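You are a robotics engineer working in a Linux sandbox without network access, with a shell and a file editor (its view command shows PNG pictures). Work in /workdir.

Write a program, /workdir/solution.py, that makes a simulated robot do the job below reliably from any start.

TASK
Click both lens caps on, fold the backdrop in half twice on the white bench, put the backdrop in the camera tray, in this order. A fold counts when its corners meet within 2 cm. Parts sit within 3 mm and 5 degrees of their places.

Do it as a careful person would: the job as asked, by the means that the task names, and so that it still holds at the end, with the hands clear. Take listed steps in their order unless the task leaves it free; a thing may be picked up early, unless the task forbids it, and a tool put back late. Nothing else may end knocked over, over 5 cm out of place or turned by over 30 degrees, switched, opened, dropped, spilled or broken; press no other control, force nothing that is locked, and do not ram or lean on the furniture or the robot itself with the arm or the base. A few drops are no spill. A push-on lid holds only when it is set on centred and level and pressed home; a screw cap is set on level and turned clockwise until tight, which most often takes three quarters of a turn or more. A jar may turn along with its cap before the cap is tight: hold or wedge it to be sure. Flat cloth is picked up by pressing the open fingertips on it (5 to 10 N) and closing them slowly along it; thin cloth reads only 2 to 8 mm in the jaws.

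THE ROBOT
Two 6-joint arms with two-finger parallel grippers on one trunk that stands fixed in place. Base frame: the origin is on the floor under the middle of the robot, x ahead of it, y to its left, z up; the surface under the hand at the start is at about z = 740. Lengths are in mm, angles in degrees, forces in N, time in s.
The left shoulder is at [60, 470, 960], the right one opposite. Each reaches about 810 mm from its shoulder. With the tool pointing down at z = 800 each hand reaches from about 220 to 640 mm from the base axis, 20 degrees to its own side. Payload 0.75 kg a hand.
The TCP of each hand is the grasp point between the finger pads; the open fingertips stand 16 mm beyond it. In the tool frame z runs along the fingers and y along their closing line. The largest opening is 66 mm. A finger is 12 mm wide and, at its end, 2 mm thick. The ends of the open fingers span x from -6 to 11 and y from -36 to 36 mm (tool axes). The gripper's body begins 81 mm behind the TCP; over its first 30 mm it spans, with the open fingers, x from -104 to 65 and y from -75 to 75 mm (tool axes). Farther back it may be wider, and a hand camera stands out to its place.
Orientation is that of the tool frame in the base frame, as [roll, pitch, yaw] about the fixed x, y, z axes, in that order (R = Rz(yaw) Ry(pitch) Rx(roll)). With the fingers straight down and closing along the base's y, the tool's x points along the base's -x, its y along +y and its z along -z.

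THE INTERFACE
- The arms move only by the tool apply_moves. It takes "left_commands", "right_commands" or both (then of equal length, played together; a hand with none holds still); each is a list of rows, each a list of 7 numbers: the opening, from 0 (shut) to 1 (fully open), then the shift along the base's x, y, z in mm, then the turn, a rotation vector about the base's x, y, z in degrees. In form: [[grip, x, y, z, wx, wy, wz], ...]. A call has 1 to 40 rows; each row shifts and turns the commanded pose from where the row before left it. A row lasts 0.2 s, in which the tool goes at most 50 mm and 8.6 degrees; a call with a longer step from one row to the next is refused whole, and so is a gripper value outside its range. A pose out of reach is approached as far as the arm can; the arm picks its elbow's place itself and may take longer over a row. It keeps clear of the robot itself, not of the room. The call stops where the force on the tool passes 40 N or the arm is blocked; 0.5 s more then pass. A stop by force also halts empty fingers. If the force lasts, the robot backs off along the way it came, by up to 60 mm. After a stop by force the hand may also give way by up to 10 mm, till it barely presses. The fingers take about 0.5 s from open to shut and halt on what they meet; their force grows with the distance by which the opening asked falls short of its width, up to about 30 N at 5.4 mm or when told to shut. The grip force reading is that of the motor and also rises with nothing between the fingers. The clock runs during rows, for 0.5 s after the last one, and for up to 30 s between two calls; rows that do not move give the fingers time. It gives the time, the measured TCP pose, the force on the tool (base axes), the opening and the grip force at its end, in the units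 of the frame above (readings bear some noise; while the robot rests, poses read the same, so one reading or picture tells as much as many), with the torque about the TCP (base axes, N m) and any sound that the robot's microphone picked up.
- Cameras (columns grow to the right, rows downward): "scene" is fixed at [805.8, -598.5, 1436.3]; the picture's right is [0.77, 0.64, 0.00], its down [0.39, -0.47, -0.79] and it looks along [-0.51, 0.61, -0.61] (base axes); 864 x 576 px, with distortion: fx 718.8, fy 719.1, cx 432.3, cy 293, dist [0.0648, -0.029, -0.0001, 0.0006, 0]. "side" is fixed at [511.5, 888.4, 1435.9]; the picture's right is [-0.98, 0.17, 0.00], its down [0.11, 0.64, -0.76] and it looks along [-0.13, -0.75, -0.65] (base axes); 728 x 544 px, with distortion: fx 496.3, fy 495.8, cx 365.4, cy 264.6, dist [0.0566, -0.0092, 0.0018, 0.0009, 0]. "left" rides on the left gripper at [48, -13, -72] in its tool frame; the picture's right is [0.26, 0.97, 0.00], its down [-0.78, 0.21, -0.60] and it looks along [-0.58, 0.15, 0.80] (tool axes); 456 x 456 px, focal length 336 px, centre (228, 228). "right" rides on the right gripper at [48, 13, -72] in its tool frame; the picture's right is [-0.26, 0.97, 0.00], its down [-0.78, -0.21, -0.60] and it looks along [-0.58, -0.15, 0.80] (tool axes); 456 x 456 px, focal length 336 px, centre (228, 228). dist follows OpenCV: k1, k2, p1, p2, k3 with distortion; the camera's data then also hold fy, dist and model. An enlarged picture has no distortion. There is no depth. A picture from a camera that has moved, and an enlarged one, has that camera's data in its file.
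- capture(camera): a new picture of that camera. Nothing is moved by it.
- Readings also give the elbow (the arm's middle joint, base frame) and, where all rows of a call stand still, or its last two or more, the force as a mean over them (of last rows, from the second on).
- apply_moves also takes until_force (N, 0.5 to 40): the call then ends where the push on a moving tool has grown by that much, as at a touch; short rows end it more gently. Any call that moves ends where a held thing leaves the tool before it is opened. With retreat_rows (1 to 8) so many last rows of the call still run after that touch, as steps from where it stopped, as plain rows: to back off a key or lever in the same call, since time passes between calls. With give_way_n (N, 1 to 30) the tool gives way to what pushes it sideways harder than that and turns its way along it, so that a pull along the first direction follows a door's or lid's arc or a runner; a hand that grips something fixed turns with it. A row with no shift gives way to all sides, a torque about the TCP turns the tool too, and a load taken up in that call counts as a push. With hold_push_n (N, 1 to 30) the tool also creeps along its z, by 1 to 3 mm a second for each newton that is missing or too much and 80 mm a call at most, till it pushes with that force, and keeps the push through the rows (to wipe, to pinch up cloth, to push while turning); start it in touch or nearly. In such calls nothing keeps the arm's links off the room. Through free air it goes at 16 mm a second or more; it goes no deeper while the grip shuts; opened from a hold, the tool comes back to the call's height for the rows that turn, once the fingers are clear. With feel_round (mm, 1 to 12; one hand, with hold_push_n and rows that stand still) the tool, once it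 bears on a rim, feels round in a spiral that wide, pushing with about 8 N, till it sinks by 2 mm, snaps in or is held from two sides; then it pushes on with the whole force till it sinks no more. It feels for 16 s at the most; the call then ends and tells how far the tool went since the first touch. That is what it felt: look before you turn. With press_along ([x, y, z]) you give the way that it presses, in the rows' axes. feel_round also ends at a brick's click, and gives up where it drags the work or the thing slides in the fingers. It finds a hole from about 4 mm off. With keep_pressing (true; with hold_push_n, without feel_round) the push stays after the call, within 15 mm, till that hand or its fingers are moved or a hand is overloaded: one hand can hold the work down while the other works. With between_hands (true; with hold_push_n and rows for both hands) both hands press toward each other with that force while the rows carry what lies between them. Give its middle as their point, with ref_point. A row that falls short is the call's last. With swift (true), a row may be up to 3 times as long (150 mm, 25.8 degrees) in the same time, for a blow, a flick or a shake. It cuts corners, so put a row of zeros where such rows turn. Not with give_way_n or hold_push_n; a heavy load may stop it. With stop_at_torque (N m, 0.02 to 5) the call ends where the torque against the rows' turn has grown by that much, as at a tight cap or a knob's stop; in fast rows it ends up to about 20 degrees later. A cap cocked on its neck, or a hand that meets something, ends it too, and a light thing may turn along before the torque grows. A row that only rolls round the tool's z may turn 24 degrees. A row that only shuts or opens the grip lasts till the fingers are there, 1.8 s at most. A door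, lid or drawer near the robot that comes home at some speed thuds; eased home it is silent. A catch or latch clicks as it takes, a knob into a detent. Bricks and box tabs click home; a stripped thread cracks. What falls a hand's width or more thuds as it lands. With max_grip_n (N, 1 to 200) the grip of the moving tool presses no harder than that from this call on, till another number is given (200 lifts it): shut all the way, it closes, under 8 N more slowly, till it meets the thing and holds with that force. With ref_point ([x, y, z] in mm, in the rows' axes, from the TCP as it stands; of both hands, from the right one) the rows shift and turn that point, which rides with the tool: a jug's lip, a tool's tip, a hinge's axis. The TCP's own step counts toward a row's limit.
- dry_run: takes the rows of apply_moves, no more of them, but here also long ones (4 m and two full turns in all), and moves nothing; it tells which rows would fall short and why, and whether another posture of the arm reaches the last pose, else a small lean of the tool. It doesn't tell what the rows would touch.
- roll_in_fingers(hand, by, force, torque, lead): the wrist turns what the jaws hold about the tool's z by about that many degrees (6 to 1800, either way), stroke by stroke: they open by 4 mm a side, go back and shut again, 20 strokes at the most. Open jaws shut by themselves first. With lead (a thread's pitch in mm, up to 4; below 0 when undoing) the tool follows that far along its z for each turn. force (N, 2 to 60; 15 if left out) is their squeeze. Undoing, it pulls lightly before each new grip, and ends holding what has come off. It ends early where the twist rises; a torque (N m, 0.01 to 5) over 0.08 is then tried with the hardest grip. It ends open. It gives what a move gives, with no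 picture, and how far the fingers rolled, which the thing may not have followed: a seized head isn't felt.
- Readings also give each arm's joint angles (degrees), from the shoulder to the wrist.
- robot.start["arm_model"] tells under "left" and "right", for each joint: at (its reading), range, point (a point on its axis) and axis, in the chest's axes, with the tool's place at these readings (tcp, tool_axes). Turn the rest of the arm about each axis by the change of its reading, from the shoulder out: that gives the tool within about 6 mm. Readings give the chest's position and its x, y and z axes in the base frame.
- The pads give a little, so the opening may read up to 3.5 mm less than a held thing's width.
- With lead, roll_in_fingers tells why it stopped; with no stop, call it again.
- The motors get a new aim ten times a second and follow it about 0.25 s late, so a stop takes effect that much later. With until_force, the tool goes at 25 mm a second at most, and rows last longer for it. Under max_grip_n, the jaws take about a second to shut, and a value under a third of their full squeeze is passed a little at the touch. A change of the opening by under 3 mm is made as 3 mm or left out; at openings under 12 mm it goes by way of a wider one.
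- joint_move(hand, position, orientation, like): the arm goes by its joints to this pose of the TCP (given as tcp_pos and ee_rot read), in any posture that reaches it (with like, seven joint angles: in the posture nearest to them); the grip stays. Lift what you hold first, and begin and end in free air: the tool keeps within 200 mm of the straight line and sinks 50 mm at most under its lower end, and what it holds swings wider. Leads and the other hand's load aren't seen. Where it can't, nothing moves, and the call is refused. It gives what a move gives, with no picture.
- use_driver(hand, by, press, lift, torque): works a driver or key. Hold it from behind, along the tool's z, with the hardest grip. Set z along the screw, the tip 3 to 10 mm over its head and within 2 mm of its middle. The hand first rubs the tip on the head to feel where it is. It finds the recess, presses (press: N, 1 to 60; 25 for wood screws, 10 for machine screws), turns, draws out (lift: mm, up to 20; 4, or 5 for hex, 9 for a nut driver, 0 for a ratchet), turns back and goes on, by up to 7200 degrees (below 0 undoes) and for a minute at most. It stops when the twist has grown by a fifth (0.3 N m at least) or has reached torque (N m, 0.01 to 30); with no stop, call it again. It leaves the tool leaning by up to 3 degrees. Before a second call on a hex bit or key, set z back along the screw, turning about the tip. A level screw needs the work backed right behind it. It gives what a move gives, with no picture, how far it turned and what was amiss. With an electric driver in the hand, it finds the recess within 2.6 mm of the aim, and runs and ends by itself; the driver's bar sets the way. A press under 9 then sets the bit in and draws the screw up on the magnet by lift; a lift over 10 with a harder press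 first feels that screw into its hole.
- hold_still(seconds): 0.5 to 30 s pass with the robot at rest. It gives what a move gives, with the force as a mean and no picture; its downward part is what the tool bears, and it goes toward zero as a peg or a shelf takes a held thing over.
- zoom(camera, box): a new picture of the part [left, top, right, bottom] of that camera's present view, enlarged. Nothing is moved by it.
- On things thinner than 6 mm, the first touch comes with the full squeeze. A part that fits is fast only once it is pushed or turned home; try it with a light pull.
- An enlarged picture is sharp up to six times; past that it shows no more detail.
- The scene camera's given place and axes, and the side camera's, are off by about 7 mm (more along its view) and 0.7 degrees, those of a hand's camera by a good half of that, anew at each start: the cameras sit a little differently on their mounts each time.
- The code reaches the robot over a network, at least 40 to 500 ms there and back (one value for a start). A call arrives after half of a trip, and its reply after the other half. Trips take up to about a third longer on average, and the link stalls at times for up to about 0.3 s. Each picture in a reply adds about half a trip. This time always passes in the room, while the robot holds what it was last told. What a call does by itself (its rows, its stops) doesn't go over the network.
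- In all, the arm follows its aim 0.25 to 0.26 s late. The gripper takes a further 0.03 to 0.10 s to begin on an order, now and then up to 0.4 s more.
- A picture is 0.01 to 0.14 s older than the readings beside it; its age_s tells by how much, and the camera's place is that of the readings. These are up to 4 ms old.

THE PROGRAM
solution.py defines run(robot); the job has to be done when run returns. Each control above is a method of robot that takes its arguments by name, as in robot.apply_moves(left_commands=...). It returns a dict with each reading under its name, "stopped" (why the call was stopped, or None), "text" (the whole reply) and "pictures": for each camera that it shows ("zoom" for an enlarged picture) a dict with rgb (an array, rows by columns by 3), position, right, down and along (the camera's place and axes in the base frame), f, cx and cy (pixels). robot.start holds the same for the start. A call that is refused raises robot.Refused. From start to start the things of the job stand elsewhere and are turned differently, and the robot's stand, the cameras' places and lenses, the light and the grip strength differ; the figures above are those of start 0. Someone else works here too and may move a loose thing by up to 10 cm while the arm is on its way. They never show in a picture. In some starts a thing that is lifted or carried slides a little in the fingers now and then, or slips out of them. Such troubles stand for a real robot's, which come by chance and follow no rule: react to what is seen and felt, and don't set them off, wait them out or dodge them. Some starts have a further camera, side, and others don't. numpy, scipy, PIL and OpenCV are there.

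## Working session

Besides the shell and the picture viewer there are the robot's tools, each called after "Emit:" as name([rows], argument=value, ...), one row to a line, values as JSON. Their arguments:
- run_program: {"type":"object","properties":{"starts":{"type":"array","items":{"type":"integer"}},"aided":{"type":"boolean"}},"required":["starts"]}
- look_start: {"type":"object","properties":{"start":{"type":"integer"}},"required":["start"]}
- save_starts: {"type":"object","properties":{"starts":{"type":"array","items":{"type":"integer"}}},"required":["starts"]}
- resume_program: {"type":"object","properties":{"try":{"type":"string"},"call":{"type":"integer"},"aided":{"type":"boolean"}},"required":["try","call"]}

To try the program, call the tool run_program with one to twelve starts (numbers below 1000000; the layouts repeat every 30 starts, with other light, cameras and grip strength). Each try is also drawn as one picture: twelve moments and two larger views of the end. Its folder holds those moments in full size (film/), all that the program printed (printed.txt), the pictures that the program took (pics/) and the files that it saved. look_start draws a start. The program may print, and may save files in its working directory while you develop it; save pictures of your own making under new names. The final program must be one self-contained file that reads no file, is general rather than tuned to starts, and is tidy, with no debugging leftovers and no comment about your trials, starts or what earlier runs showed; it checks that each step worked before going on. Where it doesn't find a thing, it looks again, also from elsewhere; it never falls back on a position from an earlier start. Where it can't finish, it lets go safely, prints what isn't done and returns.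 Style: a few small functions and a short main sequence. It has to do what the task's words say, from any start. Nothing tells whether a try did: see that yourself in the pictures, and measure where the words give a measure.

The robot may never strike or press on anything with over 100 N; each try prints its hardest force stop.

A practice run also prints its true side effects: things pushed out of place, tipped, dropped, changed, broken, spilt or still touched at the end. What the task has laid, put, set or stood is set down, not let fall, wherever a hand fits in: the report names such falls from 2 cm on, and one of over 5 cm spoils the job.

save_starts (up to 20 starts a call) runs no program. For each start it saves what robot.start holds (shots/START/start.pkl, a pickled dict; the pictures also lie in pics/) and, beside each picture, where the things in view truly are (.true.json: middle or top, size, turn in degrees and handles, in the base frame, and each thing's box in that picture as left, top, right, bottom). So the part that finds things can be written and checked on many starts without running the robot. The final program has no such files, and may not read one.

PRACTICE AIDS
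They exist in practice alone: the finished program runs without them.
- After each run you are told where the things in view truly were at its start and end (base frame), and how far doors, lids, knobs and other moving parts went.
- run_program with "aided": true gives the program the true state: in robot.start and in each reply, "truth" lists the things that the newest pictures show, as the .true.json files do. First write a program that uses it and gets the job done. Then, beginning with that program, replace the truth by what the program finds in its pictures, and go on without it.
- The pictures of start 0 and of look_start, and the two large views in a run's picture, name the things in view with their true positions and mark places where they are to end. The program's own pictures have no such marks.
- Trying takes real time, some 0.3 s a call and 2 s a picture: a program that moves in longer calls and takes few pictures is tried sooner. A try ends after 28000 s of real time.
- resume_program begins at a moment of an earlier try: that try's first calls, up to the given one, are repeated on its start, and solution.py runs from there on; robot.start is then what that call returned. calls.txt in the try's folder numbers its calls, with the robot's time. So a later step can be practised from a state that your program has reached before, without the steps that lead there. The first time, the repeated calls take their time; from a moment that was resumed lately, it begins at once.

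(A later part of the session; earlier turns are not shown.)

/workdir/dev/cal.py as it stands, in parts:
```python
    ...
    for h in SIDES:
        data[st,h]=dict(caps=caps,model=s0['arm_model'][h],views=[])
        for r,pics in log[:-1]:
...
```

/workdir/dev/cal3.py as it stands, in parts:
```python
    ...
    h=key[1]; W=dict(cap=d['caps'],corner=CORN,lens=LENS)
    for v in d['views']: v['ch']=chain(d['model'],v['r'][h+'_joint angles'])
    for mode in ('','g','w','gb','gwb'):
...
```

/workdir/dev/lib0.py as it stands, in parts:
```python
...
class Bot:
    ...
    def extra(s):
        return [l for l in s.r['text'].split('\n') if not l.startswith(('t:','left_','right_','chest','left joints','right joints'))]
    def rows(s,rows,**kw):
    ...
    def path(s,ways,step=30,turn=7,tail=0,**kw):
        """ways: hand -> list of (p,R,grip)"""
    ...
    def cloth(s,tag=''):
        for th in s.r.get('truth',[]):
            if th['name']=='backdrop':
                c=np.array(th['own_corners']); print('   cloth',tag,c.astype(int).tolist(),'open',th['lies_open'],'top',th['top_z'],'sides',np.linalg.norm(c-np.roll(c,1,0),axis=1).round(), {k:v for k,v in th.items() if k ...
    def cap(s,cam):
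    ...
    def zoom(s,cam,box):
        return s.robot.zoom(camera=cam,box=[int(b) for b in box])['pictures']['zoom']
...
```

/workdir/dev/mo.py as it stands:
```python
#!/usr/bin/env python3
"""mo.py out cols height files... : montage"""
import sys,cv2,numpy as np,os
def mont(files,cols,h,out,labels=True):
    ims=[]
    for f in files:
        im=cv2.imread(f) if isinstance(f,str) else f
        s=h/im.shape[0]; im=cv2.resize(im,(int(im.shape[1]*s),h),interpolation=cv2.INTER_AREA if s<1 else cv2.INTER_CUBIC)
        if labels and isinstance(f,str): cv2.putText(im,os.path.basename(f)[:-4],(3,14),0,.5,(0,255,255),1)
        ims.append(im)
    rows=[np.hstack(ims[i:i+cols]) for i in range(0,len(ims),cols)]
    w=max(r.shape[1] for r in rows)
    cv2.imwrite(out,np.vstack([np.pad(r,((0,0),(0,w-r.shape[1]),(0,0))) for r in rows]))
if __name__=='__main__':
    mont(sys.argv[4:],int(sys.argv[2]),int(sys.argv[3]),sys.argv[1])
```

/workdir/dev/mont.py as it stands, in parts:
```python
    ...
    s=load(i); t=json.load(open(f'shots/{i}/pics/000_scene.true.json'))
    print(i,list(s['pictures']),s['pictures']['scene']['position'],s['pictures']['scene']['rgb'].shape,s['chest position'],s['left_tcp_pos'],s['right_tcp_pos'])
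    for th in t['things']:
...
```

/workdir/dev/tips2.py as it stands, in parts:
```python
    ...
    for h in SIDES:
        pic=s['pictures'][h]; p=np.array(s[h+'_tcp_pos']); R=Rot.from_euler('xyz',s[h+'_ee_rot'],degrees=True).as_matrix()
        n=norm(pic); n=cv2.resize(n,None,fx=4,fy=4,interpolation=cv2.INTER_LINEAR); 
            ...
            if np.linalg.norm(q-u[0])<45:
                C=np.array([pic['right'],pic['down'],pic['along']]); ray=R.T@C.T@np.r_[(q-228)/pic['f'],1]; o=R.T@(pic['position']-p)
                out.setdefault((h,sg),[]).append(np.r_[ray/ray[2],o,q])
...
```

```bash
cd /workdir/dev; cat > core.py <<'E'
"""Cap the stereo camera's lenses, fold the backdrop twice and lay it in the camera tray.

Lengths are in mm, angles in degrees. A pose is (place of the fingertips, tool axes).
"""
from collections import namedtuple
from dataclasses import dataclass, replace

import cv2
import numpy as np
from scipy import ndimage
from scipy.optimize import least_squares
from scipy.spatial.transform import Rotation

HANDS = ("left", "right")
SIGN = {"left": 1.0, "right": -1.0}
UP = np.array([0.0, 0.0, 1.0])
BENCH = 740.0
CLOTH = BENCH + 1.0
OPENING = 66.0
TIP = np.array([3.0, 0.0, 16.0])            # middle of the fingertips in the tool frame
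TIP_CORNER = np.array([8.0, 33.0, 16.0])    # the corner of an open fingertip that its camera sees

Pose = namedtuple("Pose", "p R")
Corner = namedtuple("Corner", "p out")


class Trouble(Exception):
    """A step that could not be finished."""


# ---------------------------------------------------------------- geometry

def norm(v):
    return np.linalg.norm(v, axis=-1)


def unit(v):
    return np.asarray(v, float) / norm(v)[..., None]


def rot(degrees):
    return cv2.Rodrigues(np.radians(np.asarray(degrees, float)))[0]


def rotvec(R):
    return Rotation.from_matrix(R).as_rotvec(degrees=True)


def at(xy, z):
    return np.array([xy[0], xy[1], z], float)


def bearing(v):
    return np.degrees(np.arctan2(v[1], v[0]))


def heading(yaw):
    return rot(yaw * UP)[:, 0]


def down(yaw=0.0, lean=0.0):
    """Fingers down, the camera looking toward yaw, the tips leaning that way."""
    return rot(yaw * UP) @ rot([0, -lean, 0]) @ np.diag([-1.0, 1.0, -1.0])


# ---------------------------------------------------------------- robot and cameras

@dataclass
class View:
    """A white-balanced picture with its camera's pose and what that pose hangs on."""
    camera: str
    rgb: np.ndarray
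    origin: np.ndarray
    axes: np.ndarray
    f: float
    centre: np.ndarray
    mount: Pose
    twists: np.ndarray

    def corrected(self, errors):
        """errors: six joint offsets, then the camera's turn and shift on its mount."""
        turn, shift = np.split(self.twists @ errors[:6], 2)
        p, R = self.mount
        return replace(self, origin=p + shift + rot(turn) @ (self.origin - p + R @ errors[9:]),
                       axes=self.axes @ (rot(turn) @ rot(R @ errors[6:9])).T)

    def project(self, points):
        q = (np.asarray(points) - self.origin) @ self.axes.T
        return self.centre + self.f * q[..., :2] / np.maximum(q[..., 2:], 1.0)

    def onto(self, pixels, z):
        """Where the pixels' rays meet the level z."""
        q = (np.asarray(pixels, float) - self.centre) / self.f
        rays = q @ self.axes[:2] + self.axes[2]
        return self.origin + rays * (z - self.origin[2]) / np.minimum(rays[..., 2:], -1e-3)


class Arm:
    """One arm's last readings and the TCP pose that it was last told to take."""

    def __init__(self, hand, start):
        self.hand, self.model = hand, start["arm_model"][hand]
        self.chest = Pose(np.array(start["chest position"]), np.array(start["chest axes"]).T)
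        self.shoulder = self.chest.p + self.chest.R @ self.model["point"][1]
        self.read(start)
        self.aim, self.opening = self.tcp, OPENING

    def read(self, reply):
        value = lambda name: np.array(reply[f"{self.hand}_{name}"], float)
        self.tcp = Pose(value("tcp_pos"), Rotation.from_euler("xyz", value("ee_rot"), degrees=True).as_matrix())
        self.force, self.width = value("force"), float(value("width"))
        (p, R), twists = self.chest, []
        for angle, zero, axis, point in zip(value("joint angles"), *map(self.model.get, ("at", "axis", "point"))):
            if any(axis):
                axis, point = R @ axis, p + R @ point
                twists.append(np.r_[axis, np.radians(np.cross(axis, self.tcp.p - point))])
                Q = rot(axis * (angle - zero))
                p, R = point + Q @ (p - point), Q @ R
        self.twists = np.array(twists).T


class Rig:
    """The robot, with poses and pictures corrected by the calibration."""

    def __init__(self, robot):
        self.robot = robot
        self.arms = {hand: Arm(hand, robot.start) for hand in HANDS}
        self.errors = {camera: np.zeros(12) for camera in HANDS + ("scene",)}
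        self.white, self.size = {}, {}
        for camera, picture in robot.start["pictures"].items():
            level = picture["rgb"].min(axis=2)
            self.white[camera] = np.median(picture["rgb"][level >= np.percentile(level, 80)], axis=0)
            self.size[camera] = np.array(level.shape[::-1])

    def pose(self, hand):
        arm = self.arms[hand]
        turn, shift = np.split(arm.twists @ self.errors[hand][:6], 2)
        R = rot(turn) @ arm.tcp.R
        return Pose(arm.tcp.p + shift + R @ TIP, R)

    def raw_view(self, camera, box=None):
        box = np.r_[0, 0, self.size[camera]] if box is None else box
        shot = self.robot.zoom(camera=camera, box=[int(v) for v in box])["pictures"]["zoom"]
        arm = self.arms.get(camera)
        rgb = cv2.GaussianBlur((shot["rgb"] / self.white[camera]).astype(np.float32), (0, 0), 1.0)
        return View(camera, rgb, np.array(shot["position"]), np.array([shot[k] for k in ("right", "down", "along")]),
                    shot["f"], np.array([shot["cx"], shot["cy"]]) - 0.5,
                    arm.tcp if arm else Pose(np.array(shot["position"]), np.eye(3)),
                    arm.twists if arm else np.zeros((6, 6)))

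    def view(self, camera, box=None):
        return self.raw_view(camera, box).corrected(self.errors[camera])

    def box(self, view, point, radius):
        """The part of a whole view that shows a ball round the point."""
        half = max(view.f * radius / norm(point - view.origin), self.size[view.camera].min() / 12)
        half = min(half, self.size[view.camera].min() / 2)
        middle = np.clip(view.project(point), half, self.size[view.camera] - half)
        return np.r_[middle - half, middle + half]

    def play(self, rows, **options):
        """Run rows {hand: [[opening, shift, turn], ...]}; false if the robot stopped them."""
        for first in range(0, len(next(iter(rows.values()))), 40):
            part = {hand: np.array(r[first:first + 40], float) for hand, r in rows.items()}
            self.reply = self.robot.apply_moves(**options, **{
                f"{hand}_commands": (r / np.r_[OPENING, np.ones(6)]).tolist() for hand, r in part.items()})
            for hand, arm in self.arms.items():
                arm.read(self.reply)
                for row in part.get(hand, []):
                    arm.opening, arm.aim = row[0], Pose(arm.aim.p + row[1:4], rot(row[4:]) @ arm.aim.R)
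                if hand in part and (self.reply["stopped"] or f"{hand} hand out of reach" in self.reply["text"]):
                    arm.aim = arm.tcp
            if self.reply["stopped"]:
                return False
        return True

    def move(self, goals, speed=150.0, opening=None, onward=False, **options):
        """Take hands through poses {hand: pose or list}. onward keeps the aim's lead over the tool."""
        legs = {}
        for hand, poses in goals.items():
            arm, now = self.arms[hand], self.pose(hand)
            base = arm.aim if onward else arm.tcp
            aims = [arm.aim] + [Pose(base.p + (g.p - g.R @ TIP) - (now.p - now.R @ TIP), base.R @ now.R.T @ g.R)
                                for g in (poses if isinstance(poses, list) else [poses])]
            legs[hand] = np.array([np.r_[b.p - a.p, rotvec(b.R @ a.R.T)] for a, b in zip(aims, aims[1:])])
        counts = np.max([np.maximum(norm(leg[:, :3]) / (0.2 * speed), norm(leg[:, 3:]) / 8.0)
                         for leg in legs.values()], axis=0).astype(int) + 1
        return self.play({hand: [np.r_[self.arms[hand].opening if opening is None else opening, step]
                                 for step in np.repeat(leg / counts[:, None], counts, axis=0)]
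                          for hand, leg in legs.items()}, **options)

    def settle(self, goals, within=1.5, tries=3):
        """Take up what the soft joints lag behind the goals."""
        for _ in range(tries):
            off = {hand: goal for hand, goal in goals.items()
                   if max(norm(goal.p - self.pose(hand).p), 2 * norm(rotvec(goal.R @ self.pose(hand).R.T))) > within}
            if not off:
                break
            self.move(off, onward=True)

    def shift(self, shifts, speed=60.0):
        """Shift the aims {hand: vector}."""
        count = int(max(norm(s) for s in shifts.values()) / (0.2 * speed)) + 1
        return self.play({hand: [np.r_[self.arms[hand].opening, s / count, 0, 0, 0]] * count
                          for hand, s in shifts.items()})

    def grip(self, hands, opening, rows=1):
        return self.play({hand: [np.r_[o, np.zeros(6)] for o in np.linspace(self.arms[hand].opening, opening, rows + 1)[1:]]
                          for hand in hands})


# ---------------------------------------------------------------- seeing

def green(view):
    r, g, b = np.moveaxis(view.rgb, 2, 0)
    return (g - np.maximum((r + b) / 2, np.maximum(r, b) - 0.05)) / (g + 0.05) > 0.125


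def hidden(view):
    """Pixels beside the fingers, other dark things or the picture's border."""
    mask = ndimage.binary_opening((view.rgb[..., 1] < 0.33) & ~green(view), iterations=2)
    return ndimage.binary_dilation(mask, iterations=4, border_value=1)


def contours(mask):
    found = cv2.findContours(mask.astype(np.uint8), cv2.RETR_EXTERNAL, cv2.CHAIN_APPROX_NONE)[0]
    return [c[:, 0] for c in found if len(c) > 20]


def area(points):
    return cv2.contourArea(np.float32(points[:, :2]))


def in_reach(point):
    return 200 < point[0] < 800 and abs(point[1]) < 650


def cloth_outline(view, z=CLOTH):
    """The outline of the largest green patch on the bench."""
    outlines = [view.onto(c, z) for c in contours(green(view))]
    outlines = [o for o in outlines if in_reach(o.mean(axis=0)) and area(o) > 8000]
    return max(outlines, key=area, default=None)


def outer_corners(outline):
    """The four points of an outline that reach farthest along its diagonals, anticlockwise."""
    yaw = (cv2.minAreaRect(np.float32(outline[:, :2]))[2] + 45) % 90 - 45
    ways = [heading(yaw + turn) for turn in (135, 225, 315, 45)]
    return [Corner(outline[np.argmax(outline @ way)], way) for way in ways]


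def find_corner(view, guess, radius=50.0, edge=22.0):
    """The cloth corner near a guess, as the crossing of its two edges; None unless plainly seen."""
    best, covered = None, hidden(view)
    for pixels in contours(green(view)):
        points = view.onto(pixels, guess.p[2])
        reach = np.where(norm(points - guess.p) < radius, points @ guess.out, -np.inf)
        if np.isfinite(reach.max()) and (best is None or reach.max() > best[0]):
            best = reach.max(), np.roll(points, -reach.argmax(), axis=0), np.roll(pixels, -reach.argmax(), axis=0)
    if best is None:
        return None
    _, points, pixels = best
    lines, seen = [], ~covered[pixels[:, 1], pixels[:, 0]]
    for run, clear in ((points, seen), (points[::-1], seen[::-1])):
        far = norm(run - points[0])
        end = np.argmax((far > edge) | ~clear)
        part = run[:end][far[:end] > 3]
        if len(part) < 4 or far[end] < 0.6 * edge:
            return None
        middle = part.mean(axis=0)
        way = np.linalg.svd(part - middle, full_matrices=False)[2][0]
        lines.append((middle, way * np.sign(way @ (middle - points[0]))))
    (a, u), (b, v) = lines
    if abs(u @ v) > 0.65:
        return None
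    point = a + u * np.cross(b - a, v)[2] / np.cross(u, v)[2]
    return Corner(point, -unit(u + v)) if norm(point - points[0]) < 6 else None


def fingertips(views):
    """The open fingertips' corners, as (point, pixel), from the pixels that are dark in every view."""
    view, found = views[0], []
    dark = np.max([v.rgb[..., 1] + green(v) for v in views], axis=0) < 0.5
    labels = ndimage.label(ndimage.binary_opening(dark))[0]
    for side in (-1, 1):
        corner = TIP_CORNER * [1, side, 1]
        points = view.mount.p + np.array([corner, corner + [1, -0.8 * side, 0], corner + [0, 8 * side, -25]]) @ view.mount.R.T
        pixel, beyond, shank = view.project(points)
        spots = np.argwhere(labels > 0)[:, ::-1]
        finger = labels[tuple(spots[norm(spots - shank).argmin()][::-1])]
        spots = np.argwhere(labels == finger)[:, ::-1]
        spots, way = spots[norm(spots - pixel) < 70], unit(beyond - pixel)
        reach = spots @ way
        found.append((points[0], spots[reach > reach.max() - 1].mean(axis=0) + 1.5 * way))
    return found


# ---------------------------------------------------------------- calibration

def adjust(sights, tips, marks):
    """Fit every camera's errors and the marks' places to sights (view, mark number, pixel)."""
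    cameras = HANDS + ("scene",)
    spread = np.r_[np.tile(np.r_[0.8, 0.8, 0.8, 1.8, 1.8, 1.8, [0.35] * 3, [6.0] * 3], 2),
                   [1.0] * 6, [0.6] * 3, [7.0] * 3, np.tile([40.0, 40.0, 0.7], len(marks))]

    def unpack(x):
        x = x * spread
        return dict(zip(cameras, x[:36].reshape(3, 12))), marks + x[36:].reshape(-1, 3)

    def misfit(x):
        errors, places = unpack(x)
        gaps = [(v.corrected(errors[v.camera]).project(places[i]) - pixel) * 500 / v.f for v, i, pixel in sights]
        gaps += [v.corrected(np.r_[np.zeros(6), errors[v.camera][6:]]).project(p) - pixel for v, p, pixel in tips]
        return np.concatenate([g / (1 + g @ g / 9) ** 0.25 for g in gaps] + [x])

    fit = least_squares(misfit, np.zeros(len(spread)), max_nfev=40)
    return unpack(fit.x) + (norm(fit.fun[:-len(spread)].reshape(-1, 2)),)


def calibrate(rig):
    """Find the arms' and cameras' errors from the cloth's corners, seen from several sides."""
    whole = rig.raw_view("scene")
    outline = cloth_outline(whole)
    middle = outline.mean(axis=0)
    close = rig.raw_view("scene", rig.box(whole, middle, 1.1 * norm(outline - middle).max()))
    corners = [find_corner(close, c) or c for c in outer_corners(cloth_outline(close))]
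    views, tips = {"scene": [close], "left": [], "right": []}, []
    for back, aside, height, yaw in ((130, 170, 300, 45), (40, 240, 240, 85), (170, 170, 200, 15), (30, 150, 130, 10)):
        rig.move({hand: Pose(middle + [-back, SIGN[hand] * aside, height], down(-SIGN[hand] * yaw)) for hand in HANDS},
                 speed=220, opening=OPENING)
        rig.grip(HANDS, OPENING)
        for hand in HANDS:
            views[hand].append(rig.raw_view(hand))
    for hand in HANDS:
        tips += [(views[hand][0], *tip) for tip in fingertips(views[hand])]
    for radius in (70, 25):
        sights = []
        for raw in sum(views.values(), []):
            view = raw.corrected(rig.errors[raw.camera])
            found = [find_corner(view, corner, radius) for corner in corners]
            sights += [(raw, i, view.project(c.p)) for i, c in enumerate(found) if c]
        rig.errors, places, gaps = adjust(sights, tips, np.array([at(c.p, CLOTH) for c in corners]))
        corners = [Corner(p, c.out) for p, c in zip(places, corners)]
    rig.dbg = views, sights, tips, gaps
    return corners
E
cat > dbg.py <<'E'
import sys,time,pickle,os
from core import *
np.set_printoptions(precision=1,suppress=True,linewidth=220)
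_f=None
def log(*a):
    global _f
    if _f is None: _f=open('log.txt','a')
    print(*a,file=_f,flush=True)
def show(rig,tag,hs=HANDS):
    r=getattr(rig,'reply',rig.robot.start)
    for h in hs:
        a=rig.arms[h]; p=rig.pose(h)
        log(f"{r['t']:6.1f} {tag:9s} {h[0]} p{p.p} z{np.degrees(p.R[:2,2])} lag{a.tcp.p-a.aim.p} F{a.force} w{a.width}", r['stopped'] or '', *[l for l in r['text'].split('\n') if not l.startswith(('t:','left_','right_','chest','left joints','right joints'))])
def truth(rig,name):
    r=getattr(rig,'reply',rig.robot.start)
    return [t for t in r.get('truth',[]) if t['name']==name]
def cloth(rig,tag=''):
    for th in truth(rig,'backdrop'):
        c=np.array(th['own_corners']); log('   cloth',tag,str(c.astype(int).tolist()).replace(' ',''),'open',th['lies_open'],'top',th['top_z'],'sides',norm(c-np.roll(c,1,0)).round(), {k:v for k,v in th.items() if k not in('name','own_corners','corners','lies_open','top_z','box','centre')} or ''); return c
def img(v): return np.ascontiguousarray((np.clip(v.rgb,0,1.15)[...,::-1]*220).astype(np.uint8))
def save(name,v,pts=()):
    im=img(v)
    for p in pts: cv2.drawMarker(im,tuple(int(round(x)) for x in np.clip(p if len(p)==2 else v.project(p),-999,9999)),(255,0,255),0,12)
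    cv2.imwrite(name+'.png',im)
E
cat > ../solution.py <<'E'
import sys; sys.path.insert(0,'/workdir/dev')
from dbg import *
def run(robot):
    rig=Rig(robot); c=cloth(rig)
    t=time.time(); cs=calibrate(rig); log('real',time.time()-t)
    views,sights,tips,gaps=rig.dbg
    log('corner err',[k.p-t for k,t in zip(cs,c)]); log('gaps',gaps)
    for k,v in rig.errors.items(): log(k,v)
    for h,vs in views.items():
        for i,v in enumerate(vs): save(f'c_{h}{i}',v,[p for w,_,p in sights+tips if w is v])
    for x,y,yaw,lean in ((300,220,0,0),(680,230,-20,25),(330,-100,0,0)):
        g={h:Pose(np.array([x,SIGN[h]*y,770.]),down(SIGN[h]*yaw,lean)) for h in (HANDS if y>0 else ['right'])}
        if y<0: g={'right':Pose(np.array([320,-20,770.]),down(0,0))}
        rig.move({h:Pose(rig.pose(h).p*[1,1,0]+[0,0,900],rig.pose(h).R) for h in g})
        rig.move({h:[Pose(at(v.p,900),v.R),v] for h,v in g.items()},opening=0); show(rig,'moved',g)
        rig.settle(g); show(rig,'settled',g)
        if y>0 and x<400: g.pop('right')
        rig.shift({h:-25*UP for h in g}); show(rig,'near',g)
        rig.shift({h:-20*UP for h in g}); show(rig,'press',g)
    pickle.dump((rig.errors,cs),open('cal.pkl','wb'))
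E
```

```text
(no output)
```

Emit:
run_program(starts=[0,1,4,6,14,28], aided=true)

```text
start 0: the program ran to its end; ended at 54 s after 39 calls; force stops 2, the hardest at 48 N; side effects: none; picture: runs/006_start0/film.png
truly, at the start (base frame, mm): lens cap middle [328.0, -154.0, 747.0], turned -96.0 degrees; lens cap middle [311.0, -340.0, 747.0], turned -103.0 degrees; backdrop middle [495.0, 29.0, 751.0], its own corners [[350.0, 154.0, 741.0], [403.0, -125.0, 741.0], [639.0, -96.0, 741.0], [592.0, 188.0, 741.0]], 53% lying open; white bench top [595.0, 470.0, 740.0], turned -90.0 degrees; backdrop tray top [465.0, 405.0, 744.0], turned -90.0 degrees; camera tray middle [465.0, 405.0, 757.0], turned -90.0 degrees
truly, at the end (base frame, mm): lens cap middle [328.0, -154.0, 747.0], turned -96.0 degrees; lens cap middle [311.0, -340.0, 747.0], turned -103.0 degrees; backdrop middle [495.0, 29.0, 751.0], its own corners [[350.0, 154.0, 741.0], [403.0, -125.0, 741.0], [639.0, -96.0, 741.0], [592.0, 188.0, 741.0]], 53% lying open; white bench top [595.0, 470.0, 740.0], turned -90.0 degrees; backdrop tray top [465.0, 405.0, 744.0], turned -90.0 degrees; camera tray middle [465.0, 405.0, 757.0], turned -90.0 degrees; stack tube middle [525.0, 610.0, 790.0], turned -90.0 degrees

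start 1: the program ran to its end; ended at 46 s after 39 calls; force stops 1, the hardest at 51 N; side effects: none; picture: runs/006_start1/film.png
truly, at the start (base frame, mm): lens cap middle [291.0, -140.0, 747.0], turned -85.0 degrees; lens cap middle [406.0, -206.0, 747.0], turned -119.0 degrees; backdrop middle [495.0, 29.0, 751.0], its own corners [[350.0, 154.0, 741.0], [403.0, -125.0, 741.0], [639.0, -96.0, 741.0], [592.0, 188.0, 741.0]], 53% lying open; white bench top [595.0, 470.0, 740.0], turned -90.0 degrees; backdrop tray top [465.0, 405.0, 744.0], turned -90.0 degrees
truly, at the end (base frame, mm): lens cap middle [291.0, -140.0, 747.0], turned -85.0 degrees; lens cap middle [406.0, -206.0, 747.0], turned -119.0 degrees; backdrop middle [495.0, 29.0, 751.0], its own corners [[350.0, 154.0, 741.0], [403.0, -125.0, 741.0], [639.0, -96.0, 741.0], [592.0, 188.0, 741.0]], 53% lying open; white bench top [595.0, 470.0, 740.0], turned -90.0 degrees; backdrop tray top [465.0, 405.0, 744.0], turned -90.0 degrees; camera tray middle [465.0, 405.0, 757.0], turned -90.0 degrees; stack tube middle [525.0, 610.0, 790.0], turned -90.0 degrees

start 4: the program ran to its end; ended at 50 s after 38 calls; force stops 1, the hardest at 46 N; side effects: none; picture: runs/006_start4/film.png
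truly, at the start (base frame, mm): lens cap middle [350.0, -252.0, 747.0], turned -69.0 degrees; lens cap middle [290.0, -349.0, 747.0], turned -94.0 degrees; backdrop middle [495.0, 29.0, 751.0], its own corners [[350.0, 154.0, 741.0], [403.0, -125.0, 741.0], [639.0, -96.0, 741.0], [592.0, 188.0, 741.0]], 53% lying open; white bench top [595.0, 470.0, 740.0], turned -90.0 degrees; backdrop tray top [465.0, 405.0, 744.0], turned -90.0 degrees; camera tray middle [465.0, 405.0, 757.0], turned -90.0 degrees
truly, at the end (base frame, mm): lens cap middle [350.0, -252.0, 747.0], turned -69.0 degrees; lens cap middle [290.0, -349.0, 747.0], turned -94.0 degrees; backdrop middle [495.0, 29.0, 751.0], its own corners [[350.0, 154.0, 741.0], [403.0, -125.0, 741.0], [639.0, -96.0, 741.0], [592.0, 188.0, 741.0]], 53% lying open; white bench top [595.0, 470.0, 740.0], turned -90.0 degrees; backdrop tray top [465.0, 405.0, 744.0], turned -90.0 degrees; camera tray middle [465.0, 405.0, 757.0], turned -90.0 degrees; stack tube middle [525.0, 610.0, 790.0], turned -90.0 degrees

start 6: the program ran to its end; ended at 53 s after 39 calls; force stops 1, the hardest at 46 N; side effects: none; picture: runs/006_start6/film.png
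truly, at the start (base frame, mm): lens cap middle [403.0, -166.0, 747.0], turned -87.0 degrees; lens cap middle [341.0, -209.0, 747.0], turned -88.0 degrees; backdrop middle [495.0, 29.0, 751.0], its own corners [[350.0, 154.0, 741.0], [403.0, -125.0, 741.0], [639.0, -96.0, 741.0], [592.0, 188.0, 741.0]], 53% lying open; white bench top [595.0, 470.0, 740.0], turned -90.0 degrees; backdrop tray top [465.0, 405.0, 744.0], turned -90.0 degrees; camera tray middle [465.0, 405.0, 757.0], turned -90.0 degrees
truly, at the end (base frame, mm): lens cap middle [403.0, -166.0, 747.0], turned -87.0 degrees; lens cap middle [341.0, -209.0, 747.0], turned -88.0 degrees; backdrop middle [495.0, 29.0, 751.0], its own corners [[350.0, 154.0, 741.0], [403.0, -125.0, 741.0], [639.0, -96.0, 741.0], [592.0, 188.0, 741.0]], 53% lying open; white bench top [595.0, 470.0, 740.0], turned -90.0 degrees; backdrop tray top [465.0, 405.0, 744.0], turned -90.0 degrees; camera tray middle [465.0, 405.0, 757.0], turned -90.0 degrees; stack tube middle [525.0, 610.0, 790.0], turned -90.0 degrees

start 14: the program ran to its end; ended at 54 s after 37 calls; force stops 1, the hardest at 42 N; side effects: none; picture: runs/006_start14/film.png
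truly, at the start (base frame, mm): lens cap middle [351.0, -218.0, 747.0], turned -53.0 degrees; lens cap middle [399.0, -361.0, 747.0], turned -82.0 degrees; backdrop middle [495.0, 29.0, 751.0], its own corners [[350.0, 154.0, 741.0], [403.0, -125.0, 741.0], [639.0, -96.0, 741.0], [592.0, 188.0, 741.0]], 53% lying open; white bench top [595.0, 470.0, 740.0], turned -90.0 degrees; backdrop tray top [465.0, 405.0, 744.0], turned -90.0 degrees
truly, at the end (base frame, mm): lens cap middle [351.0, -218.0, 747.0], turned -53.0 degrees; lens cap middle [399.0, -361.0, 747.0], turned -82.0 degrees; backdrop middle [495.0, 29.0, 751.0], its own corners [[350.0, 154.0, 741.0], [403.0, -125.0, 741.0], [639.0, -96.0, 741.0], [592.0, 188.0, 741.0]], 53% lying open; white bench top [595.0, 470.0, 740.0], turned -90.0 degrees; backdrop tray top [465.0, 405.0, 744.0], turned -90.0 degrees; camera tray middle [465.0, 405.0, 757.0], turned -90.0 degrees; stack tube middle [525.0, 610.0, 790.0], turned -90.0 degrees

start 28: the program ran to its end; ended at 63 s after 39 calls; force stops 1, the hardest at 44 N; side effects: none; picture: runs/006_start28/film.png
truly, at the start (base frame, mm): lens cap middle [503.0, -205.0, 747.0], turned -91.0 degrees; lens cap middle [356.0, -198.0, 747.0], turned -123.0 degrees; backdrop middle [495.0, 29.0, 751.0], its own corners [[350.0, 154.0, 741.0], [403.0, -125.0, 741.0], [639.0, -96.0, 741.0], [592.0, 188.0, 741.0]], 53% lying open; white bench top [595.0, 470.0, 740.0], turned -90.0 degrees; backdrop tray top [465.0, 405.0, 744.0], turned -90.0 degrees; camera tray middle [465.0, 405.0, 757.0], turned -90.0 degrees
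truly, at the end (base frame, mm): lens cap middle [503.0, -205.0, 747.0], turned -91.0 degrees; lens cap middle [356.0, -198.0, 747.0], turned -123.0 degrees; backdrop middle [495.0, 29.0, 751.0], its own corners [[350.0, 154.0, 741.0], [403.0, -125.0, 741.0], [639.0, -96.0, 741.0], [592.0, 188.0, 741.0]], 53% lying open; white bench top [595.0, 470.0, 740.0], turned -90.0 degrees; backdrop tray top [465.0, 405.0, 744.0], turned -90.0 degrees; camera tray middle [465.0, 405.0, 757.0], turned -90.0 degrees; stack tube middle [525.0, 610.0, 790.0], turned -90.0 degrees
```

```bash
cd /workdir/runs; n=$(ls | tail -1 | cut -d_ -f1); for d in ${n}_*; do echo $d; grep -v "cloth\|moved\|settled\|near" $d/log.txt | sed 's/array//g' | cut -c1-200; done; grep "moved\|settled\|near" ${n}_start0/log.txt | cut -c1-130;  ../dev/mo.py ../dev/o.png 9 190 ${n}_start{0,6,28}/c_*.png
```

```text
006_start0
real 34.744221448898315
corner err [([ 6.9, -3.4, -0.1]), ([ 2.8, -0.2, -0.1]), ([ 2.5, -3.8, -0. ]), ([ 4.7, -4.7,  0.2])]
gaps [0.4 0.6 0.3 0.4 0.4 0.3 0.3 0.5 0.4 0.2 0.4 0.1 0.4 0.  0.2 0.1 0.3 0.7 0.5 0.2 0.2 0.3 0.2 0.1 0.2 0.2 0.2]
left [-0.5  0.  -0.1  2.1 -1.9  2.   0.1 -0.1 -0.   1.2 -3.4  0.2]
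right [-1.1 -0.3 -0.1  2.1  1.4  1.6  0.1  0.  -0.   7.6 -2.7 -6.9]
scene [-0.   0.   0.   0.  -0.  -0.  -0.4  0.6 -0.2 -5.7  0.  -0. ]
  30.5 press     l p[301.1 218.7 739.7] z[ 0.2 -0.2] lag[0. 0. 0.] F[ 2.2 -0.8  1.4] w0.0 stopped in row 2 (left hand): the force on the tool passed its limit at 48 N (the readings are from after the 
  42.5 press     l p[679.9 228.9 741.8] z[23.1 -7.9] lag[0. 0. 0.] F[-0.9  0.   4. ] w0.2 stopped in row 2 (right hand): the force on the tool passed its limit at 40 N (the readings are from after the
  42.5 press     r p[ 682.4 -225.6  745.5] z[23.1  8.6] lag[0. 0. 0.] F[-1.6  0.9  3.5] w9.7 stopped in row 2 (right hand): the force on the tool passed its limit at 40 N (the readings are from after 
  54.4 press     r p[322.6 -17.1 741.4] z[0.5 1.1] lag[ 3.4 -3.1 16.9] F[-4.5 -6.4 10.5] w0.4  stops so far: 2, the hardest at 48 N
006_start1
real 24.47591471672058
corner err [([ 4. ,  2. , -0.4]), ([1.6, 4.6, 0.2]), ([ 2.5,  3.1, -0.2]), ([1.8, 2.6, 0.3])]
gaps [0.3 0.4 0.4 0.3 0.2 0.3 0.6 0.2 0.1 0.4 0.2 0.5 0.5 0.2 0.2 0.6 0.9 0.5 0.2 0.4 0.3 0.4 0.3 0.3 0.2 0.2]
left [ 0.3  0.1 -0.2 -1.7 -0.   2.7  0.2  0.1  0.   2.7 -0.1  1.9]
right [-0.6 -0.4 -0.2  2.2  1.2  1.8 -0.1  0.1 -0.   3.8  1.8 -2.1]
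scene [-0.  -0.  -0.   0.  -0.   0.  -0.2 -0.2 -0.1  0.4 -4.4 -0.6]
  24.9 press     l p[301.9 215.4 740.6] z[ 0.6 -1. ] lag[0. 0. 0.] F[ 1.6 -1.3 -1.6] w0.0 stopped in row 2 (left hand): the force on the tool passed its limit at 51 N (the readings are from after the 
  35.2 press     l p[681.7 226.8 742.9] z[23.8 -8.2] lag[1.1 0.  7.4] F[-19.9   7.9  13.1] w0.0  stops so far: 1, the hardest at 51 N
  35.2 press     r p[ 685.2 -227.8  747.1] z[24.   8.5] lag[-0.5 -4.1 17. ] F[-19.8  -8.7  18.9] w0.0  stops so far: 1, the hardest at 51 N
  46.0 press     r p[324.  -16.1 742.2] z[0.4 0.8] lag[-0.8 -5.2 16.2] F[-10.5 -17.3  22.1] w0.0  stops so far: 1, the hardest at 51 N
006_start14
real 36.332900524139404
corner err [([ 6.1, -1.8, -0. ]), ([ 2.7,  1.6, -0.3]), ([ 3.1, -1.3, -0.1]), ([ 4.4, -2.3,  0.5])]
gaps [0.7 0.6 0.2 0.5 0.2 0.5 0.3 0.8 0.7 0.8 0.8 0.7 0.2 0.2 0.4 0.1 0.2 0.4 0.7 0.3 0.2 0.2 0.2 0.1 0.5 0.1 0.3 0.2]
left [ 0.7  0.1 -0.3 -0.9 -1.3 -2.8  0.2  0.4  0.1 -6.8  1.4  6.8]
right [-0.8 -0.1 -0.5  1.8  1.7 -0.3 -0.1 -0.1  0.1  2.7 -4.8 -4.2]
scene [-0.  -0.  -0.  -0.  -0.   0.  -0.3 -0.2 -0.8  1.9  0.6 -1.1]
  31.9 press     l p[302.  217.8 739.7] z[ 0.1 -0.2] lag[0. 0. 0.] F[-1.8  0.7  0.5] w0.0 stopped in row 2 (left hand): the force on the tool passed its limit at 42 N (the readings are from after the 
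  43.8 press     l p[682.9 229.4 742.7] z[23.3 -8.7] lag[ 1.3  0.1 11.9] F[-17.9   5.4  21.9] w0.0  stops so far: 1, the hardest at 42 N
  43.8 press     r p[ 683.6 -225.5  745.6] z[23.7  8.6] lag[-1.  -1.9 16.9] F[-8.3 -4.3 10.1] w0.0  stops so far: 1, the hardest at 42 N
  54.0 press     r p[320.2 -19.5 740.2] z[ 0.1 -0.1] lag[-1.3 -1.6 21.9] F[ -7.8 -11.8  27.6] w0.0  stops so far: 1, the hardest at 42 N
006_start28
real 35.75082874298096
corner err [([-1.2, -1.3,  0.1]), ([-0.3,  2. , -0.2]), ([-1.3,  2.9, -0.2]), ([-3.7,  1.3,  0.3])]
gaps [0.5 0.1 0.5 0.2 0.4 0.2 0.3 0.9 0.5 0.7 0.4 0.  0.6 0.6 0.2 0.7 0.8 0.5 0.4 0.2 0.5 0.1 0.4 0.5 0.2 0.1]
left [ 0.1  0.1 -0.4 -0.5  1.8 -1.   0.2 -0.3  0.2 -1.5 -1.1  5.4]
right [ 0.7 -0.2 -0.1 -1.1  0.6 -0.5  0.   0.2 -0.1  2.5 -1.1 -4.9]
scene [-0.  -0.  -0.   0.   0.  -0.  -0.1  0.   0.8 -3.2  0.7  0.9]
  36.2 press     l p[302.1 217.8 740.5] z[ 0.3 -0.2] lag[0. 0. 0.] F[-2.3  1.2 -0.5] w0.0 stopped in row 2 (left hand): the force on the tool passed its limit at 44 N (the readings are from after the 
  49.5 press     l p[683.9 229.1 743.7] z[24.2 -8.5] lag[ 0.7 -0.5 -0.6] F[-10.8   5.5   7.2] w0.0  stops so far: 1, the hardest at 44 N
  49.5 press     r p[ 684.5 -226.3  746. ] z[23.9  9. ] lag[-1.1 -0.2 20.3] F[-17.3  -6.   18.1] w0.0  stops so far: 1, the hardest at 44 N
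  62.8 press     r p[319.9 -18.  742.7] z[-0.2  0.3] lag[-2.1 -1.7 20.4] F[ -8.6 -14.   25. ] w0.0  stops so far: 1, the hardest at 44 N
006_start4
real 31.54670739173889
corner err [([ 0.7, -1.4, -0.1]), ([ 2.1,  1.7, -0.2]), ([ 1.2,  2.4, -0.1]), ([-1.3,  1. ,  0.3])]
gaps [1.  0.1 0.8 0.4 1.1 0.6 0.4 1.3 0.6 0.6 0.2 0.6 0.3 0.2 0.2 0.6 0.8 0.7 0.2 0.7 0.8 0.3 0.1 0.1 0.1 0.1]
left [-1.  -0.2 -0.1  2.   1.1 -1.6  0.  -0.3  0.1  6.7 -1.1  1.1]
right [ 0.6 -0.4  0.1 -0.9 -0.2  0.8  0.2 -0.2  0.  -4.  -0.6 -2.5]
scene [-0.   0.   0.   0.  -0.  -0.   0.3 -0.2  1.   1.9  5.4 -1.7]
  28.3 press     l p[302.6 220.9 740.2] z[-0.1  0.3] lag[0. 0. 0.] F[-1.   2.2  1.2] w0.0 stopped in row 2 (left hand): the force on the tool passed its limit at 46 N (the readings are from after the 
  39.9 press     l p[683.2 227.5 744.6] z[23.9 -8.8] lag[-2.4 -2.3 -4.8] F[-17.3   6.4   4.6] w0.0  stops so far: 1, the hardest at 46 N
  39.9 press     r p[ 684.8 -228.7  746.7] z[23.8  8.7] lag[-3.5 -0.7 18.6] F[-14.1  -5.4   9.9] w0.0  stops so far: 1, the hardest at 46 N
  50.2 press     r p[320.1 -19.  742.4] z[-0.3 -0. ] lag[-5.3 -5.  19. ] F[-13.8 -21.8  27.5] w0.0  stops so far: 1, the hardest at 46 N
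006_start6
real 34.29678463935852
corner err [([ 3.4, -1.7, -0.3]), ([ 1.9,  1.6, -0. ]), ([ 1.8,  0.1, -0. ]), ([ 1.7, -1.3,  0.3])]
gaps [0.2 0.4 0.2 0.5 0.4 0.5 0.2 0.3 0.7 0.3 0.3 0.4 0.3 0.2 0.2 0.9 0.8 0.4 0.2 0.5 0.3 0.2 0.4 0.4 0.2 0.2]
left [-0.4  0.  -0.2  1.3 -0.3 -1.3  0.  -0.3 -0.2 -8.4  0.4  4.7]
right [-0.7 -0.2 -0.2  1.9  0.9 -1.1 -0.1 -0.1 -0.1 -9.3  0.3  5.3]
scene [ 0.  -0.  -0.   0.  -0.  -0.  -0.1 -0.1 -0.2  1.1 -3.3  2.1]
  29.5 press     l p[301.4 219.7 739.7] z[0.5 0. ] lag[0. 0. 0.] F[ 1.5 -2.  -0.8] w0.8 stopped in row 2 (left hand): the force on the tool passed its limit at 46 N (the readings are from after the st
  41.2 press     l p[681.8 229.  742.5] z[23.4 -8.3] lag[ 1.9 -0.6 13.8] F[-24.4  10.   18.4] w0.0  stops so far: 1, the hardest at 46 N
  41.2 press     r p[ 685.8 -227.1  745.8] z[23.7  8.6] lag[-1.6 -2.2 18.4] F[-22.7  -8.4  20.1] w0.0  stops so far: 1, the hardest at 46 N
  52.9 press     r p[322.1 -17.6 740. ] z[0.4 0.9] lag[-2.9 -3.2 15. ] F[-4.3 -7.1 21.3] w0.0  stops so far: 1, the hardest at 46 N
  24.7 moved     l p[300.1 219.4 778.3] z[ 0.4 -0.4] lag[ 0.8 -0.   8.6] F[ 2.2 -1.1  3.7] w0.0 
  24.7 moved     r p[ 300.8 -219.   778.5] z[1.1 0.1] lag[-0.   0.2 10.1] F[0.9 1.4 3.3] w0.0 
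  27.7 settled   l p[297.9 221.5 768.4] z[-0.5  0.5] lag[-4.8  3.8  3.4] F[-4.4  2.6  1.7] w0.0 
  27.7 settled   r p[ 299.2 -220.6  767.8] z[-0.3 -0.1] lag[-4.7 -2.5  3.7] F[-4.6 -5.  -0.8] w0.0 
  29.0 near      l p[300.4 219.3 747.5] z[-0.  0.] lag[-2.7  1.4  7.4] F[-0.1  0.   3.2] w0.0 
  36.8 moved     l p[684.8 233.2 774.1] z[23.  -9.5] lag[ 0.9 -1.9  0.8] F[ 2.5 -2.3  3. ] w0.0  stops so far: 1, the hardest at 4
  36.8 moved     r p[ 679.5 -232.6  773.2] z[21.9 11. ] lag[-2.8  1.7  3.4] F[-0.7 -0.2  3.8] w0.0  stops so far: 1, the hardest a
  39.6 settled   l p[678.3 229.2 767.1] z[22.5 -8.2] lag[-0.1  0.7 -5.6] F[-7.   3.4  1.8] w0.0  stops so far: 1, the hardest at 4
  39.6 settled   r p[ 678.9 -229.7  769.1] z[22.5  8.2] lag[-4.8 -1.9 -0.9] F[-16.1  -6.6   2.4] w0.0  stops so far: 1, the hardes
  41.0 near      l p[677.5 230.  743.8] z[22.5 -7.7] lag[-0.9  1.2 -3.8] F[-7.7  4.   3.3] w0.0  stops so far: 1, the hardest at 4
  41.0 near      r p[ 677.9 -229.9  745.5] z[22.2  8.1] lag[-5.9 -2.   0.5] F[-15.7  -7.1   5. ] w0.0  stops so far: 1, the hardes
  49.0 moved     r p[328.6 -21.5 783.7] z[ 1.2 -2.7] lag[ 5.6 -3.1 12.7] F[-0.9 -1.   2.9] w0.0  stops so far: 2, the hardest at 4
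  51.9 settled   r p[318.  -23.5 761. ] z[-0.5 -0.6] lag[-0.4 -9.1 -8.7] F[ 0.   0.6 -4.6] w0.0  stops so far: 2, the hardest at 4
  53.2 near      r p[322.1 -17.3 758. ] z[0.5 1. ] lag[ 3.1 -3.3 13.5] F[-1.6 -3.4  2. ] w0.0  stops so far: 2, the hardest at 48 
```

View /workdir/dev/o.png

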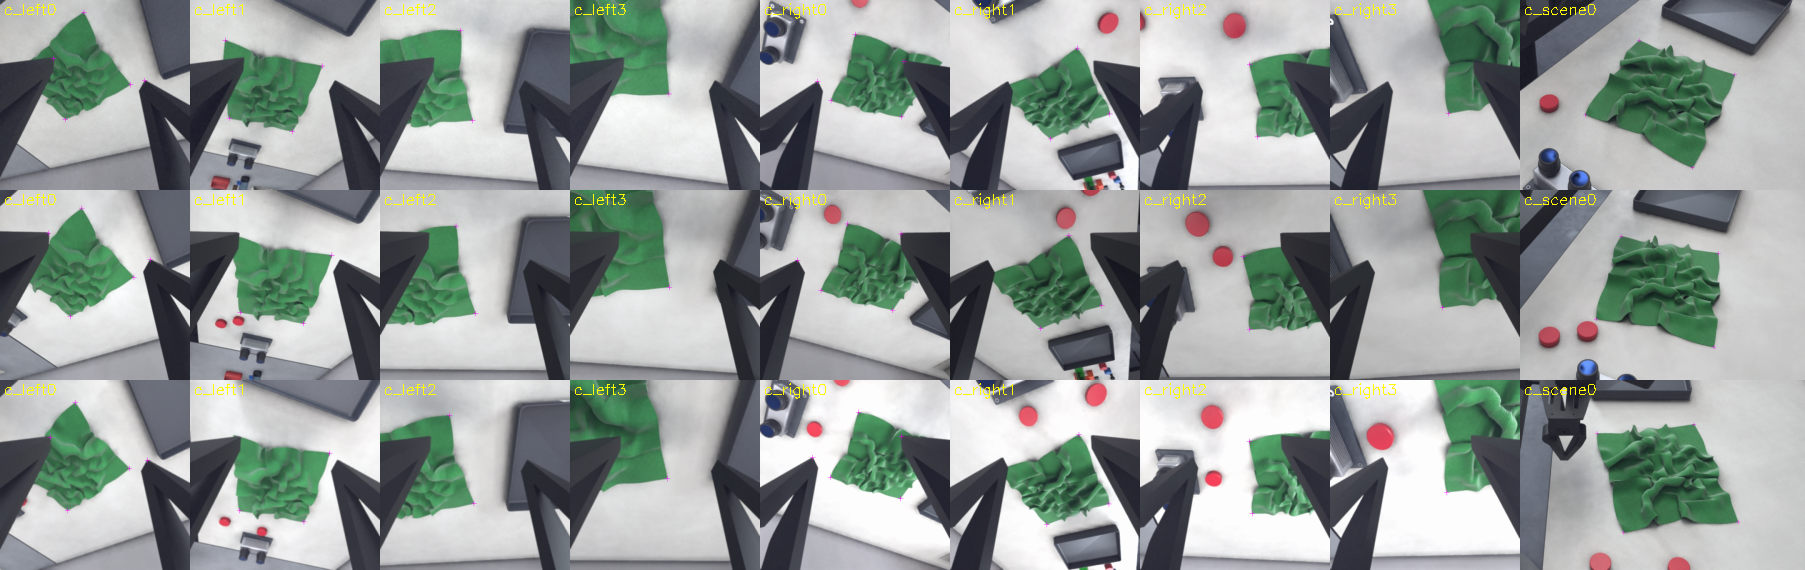

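```bash
cd /workdir
cat > solution.py <<'E'
import sys; sys.path.insert(0,'/workdir/dev')
from dbg import *
def run(robot):
    rig=Rig(robot); h='right'
    def sh(tag,g): 
        p=rig.pose(h); log(f"{rig.reply['t']:5.1f} {tag:8s}",p.p-g.p,rotvec(p.R@g.R.T),'aim',rig.arms[h].aim.p-g.p+g.R@TIP,rig.arms[h].force)
    for p,yaw in (([460,-290,900.],0),([320,-200,800.],0),([400,-60,900.],30)):
        g=Pose(np.array(p),down(yaw)); rig.move({h:g},speed=150); sh('moved',g)
        for i in range(2): rig.grip([h],66); sh('wait',g)
        for i in range(3): rig.move({h:g},onward=True); sh('corr',g)
        rig.grip([h],66); sh('wait',g)
        g=Pose(g.p-30*UP,g.R); rig.move({h:g},onward=True,speed=30); sh('down',g)
        rig.grip([h],66); sh('wait',g)
        # dither
        rig.move({h:g}); sh('abs',g)
        rows=[]; last=np.zeros(3)
        for i,a in enumerate(np.linspace(12,0,13)):
            o=a*(-1)**i*np.array([1,-.5,1]); rows.append(np.r_[66,o-last,0,0,0]); last=o
        rig.play({h:rows}); sh('dither',g)
E
```

```text
(no output)
```

Emit:
run_program(starts=[1])

```text
start 1: the program ran to its end; ended at 39 s after 33 calls; force stops 0; side effects: none; picture: runs/007_start1/film.png
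truly, at the start (base frame, mm): lens cap middle [291.0, -140.0, 747.0], turned -85.0 degrees; lens cap middle [406.0, -206.0, 747.0], turned -119.0 degrees; backdrop middle [495.0, 29.0, 751.0], its own corners [[350.0, 154.0, 741.0], [403.0, -125.0, 741.0], [639.0, -96.0, 741.0], [592.0, 188.0, 741.0]], 53% lying open; white bench top [595.0, 470.0, 740.0], turned -90.0 degrees; backdrop tray top [465.0, 405.0, 744.0], turned -90.0 degrees
truly, at the end (base frame, mm): lens cap middle [291.0, -140.0, 747.0], turned -85.0 degrees; lens cap middle [406.0, -206.0, 747.0], turned -119.0 degrees; backdrop middle [495.0, 29.0, 751.0], its own corners [[350.0, 154.0, 741.0], [403.0, -125.0, 741.0], [639.0, -96.0, 741.0], [592.0, 188.0, 741.0]], 53% lying open; white bench top [595.0, 470.0, 740.0], turned -90.0 degrees; backdrop tray top [465.0, 405.0, 744.0], turned -90.0 degrees
```

```bash
cd /workdir/runs; cat $(ls | tail -1)/log.txt
```

```text
  2.2 moved    [-2.1  0.7  3.4] [ 0.3 -0.1 -0.3] aim [-0.  0. -0.] [-1.4 -0.4  2. ]
  3.0 wait     [-1.4  0.3  3.3] [ 0.4 -0.2 -0.3] aim [-0.  0. -0.] [-1.6 -0.5  3.3]
  3.8 wait     [-1.4  0.2  3.2] [ 0.4 -0.2 -0.3] aim [-0.  0. -0.] [-1.7 -0.4  2.9]
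  4.6 corr     [-0.7  0.1  1.1] [ 0.3 -0.2  0.2] aim [ 1.5 -0.1 -3.2] [-1.9 -0.1  3. ]
  5.3 corr     [-0.2 -1.3 -2.2] [-0.   0.1  0.2] aim [ 2.3 -0.1 -4.3] [-7.6 -4.7 -0.2]
  6.1 corr     [ 0.5 -1.2 -0.5] [ 0.   0.2 -0. ] aim [ 2.5  1.2 -2.1] [-9.2 -4.7 -0.9]
  6.9 wait     [ 0.6 -1.1 -0.4] [ 0.   0.2 -0. ] aim [ 2.5  1.2 -2.1] [-8.1 -3.6 -1.1]
  8.4 down     [ 2.5 -0.1  2.6] [-0.   0.  -0.1] aim [ 1.8  2.3 -1.7] [1.1 0.9 2.9]
  9.2 wait     [ 2.4 -0.1  2.1] [-0.   0.  -0.1] aim [ 1.8  2.3 -1.7] [0.5 1.4 4.6]
 10.0 abs      [-1.1 -0.2 -2.2] [ 0.2  0.5 -0.1] aim [ 0.  0. -0.] [6.2 2.6 1.9]
 13.2 dither   [-4.7 -1.4 -4.7] [ 0.   1.1 -0.2] aim [ 0.  0. -0.] [ 2.3  2.  -1.4]
 15.1 moved    [-3.  -4.8 -0.6] [-0.4  0.7 -0.1] aim [ 0. -0. -0.] [ 5.5  4.9 -2.4]
 15.9 wait     [-3.2 -4.7 -0.8] [-0.4  0.6 -0.1] aim [ 0. -0. -0.] [ 6.4  4.5 -1.9]
 16.7 wait     [-3.3 -4.8 -0.8] [-0.4  0.6 -0.1] aim [ 0. -0. -0.] [ 5.4  4.  -1.9]
 17.4 corr     [-3.1 -3.2 -0.4] [-0.3  0.2 -0.1] aim [3.1 4.7 0.8] [-1.7 -3.1 -1.3]
 18.2 corr     [1.5 1.9 3. ] [ 0.4 -0.4 -0.2] aim [6.1 7.8 1.2] [-4.4 -4.   1.7]
 19.0 corr     [2.9 3.4 3.3] [ 0.8 -0.7  0.2] aim [ 4.7  6.  -1.8] [-1.6 -0.7  2.9]
 19.8 wait     [2.9 3.4 3.2] [ 0.8 -0.7  0.2] aim [ 4.7  6.  -1.8] [-0.4 -1.1  3. ]
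 21.5 down     [2.3 2.6 1.6] [ 0.2 -0.2  0.2] aim [ 2.   2.8 -5. ] [0.6 1.1 3.8]
 22.3 wait     [2.1 2.5 1.3] [ 0.2 -0.1  0.2] aim [ 2.   2.8 -5. ] [0.5 0.1 4.1]
 23.1 abs      [-2.5 -2.8 -2.6] [-0.2  0.3  0.1] aim [0. 0. 0.] [ 3.4  5.9 -2.1]
 26.3 dither   [-5.3 -5.8 -4.3] [-0.3  0.4  0.2] aim [0. 0. 0.] [ 0.   1.3 -2.8]
 28.4 moved    [ 2.3 -3.8 -1.8] [ 0.5  0.4 -0.5] aim [ 0.  0. -0.] [ -9.3 -10.9  -2.7]
 29.2 wait     [ 2.5 -3.5 -2. ] [ 0.4  0.5 -0.5] aim [ 0.  0. -0.] [-10.  -11.8  -1.6]
 29.9 wait     [ 2.4 -3.5 -1.8] [ 0.4  0.5 -0.5] aim [ 0.  0. -0.] [ -9.5 -10.9  -2.4]
 30.7 corr     [-0.6  1.1  0.9] [-0.1  0.1  0.5] aim [-2.5  3.6  1.8] [ -9.  -12.3  -3.6]
 31.5 corr     [-0.5  1.5  1.2] [-0.  -0.   0.2] aim [-1.9  2.5  0.9] [0.8 1.8 2.9]
 32.2 corr     [-1.3  0.4 -3.4] [-0.1  0.2  0.1] aim [-1.4  1.  -0.3] [5.  5.4 3. ]
 33.0 wait     [-1.3  0.3 -3.7] [-0.1  0.2  0.1] aim [-1.4  1.  -0.3] [4.9 5.8 2.2]
 34.6 down     [-1.1 -1.   6.2] [ 0.4 -0.2 -0.1] aim [-0.1  0.7  3.4] [1.2 2.3 3.2]
 35.3 wait     [-1.1 -1.1  5.8] [ 0.4 -0.2 -0.1] aim [-0.1  0.7  3.4] [1.5 2.4 4.3]
 36.1 abs      [-0.5 -1.2  3.9] [ 0.7 -0.2 -0.1] aim [-0.  0.  0.] [0.4 1.1 3.1]
 39.3 dither   [-0.3 -2.1 -0.1] [ 0.6  0.4 -0. ] aim [-0.  0.  0.] [-8.1 -9.6 -0.6]
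```

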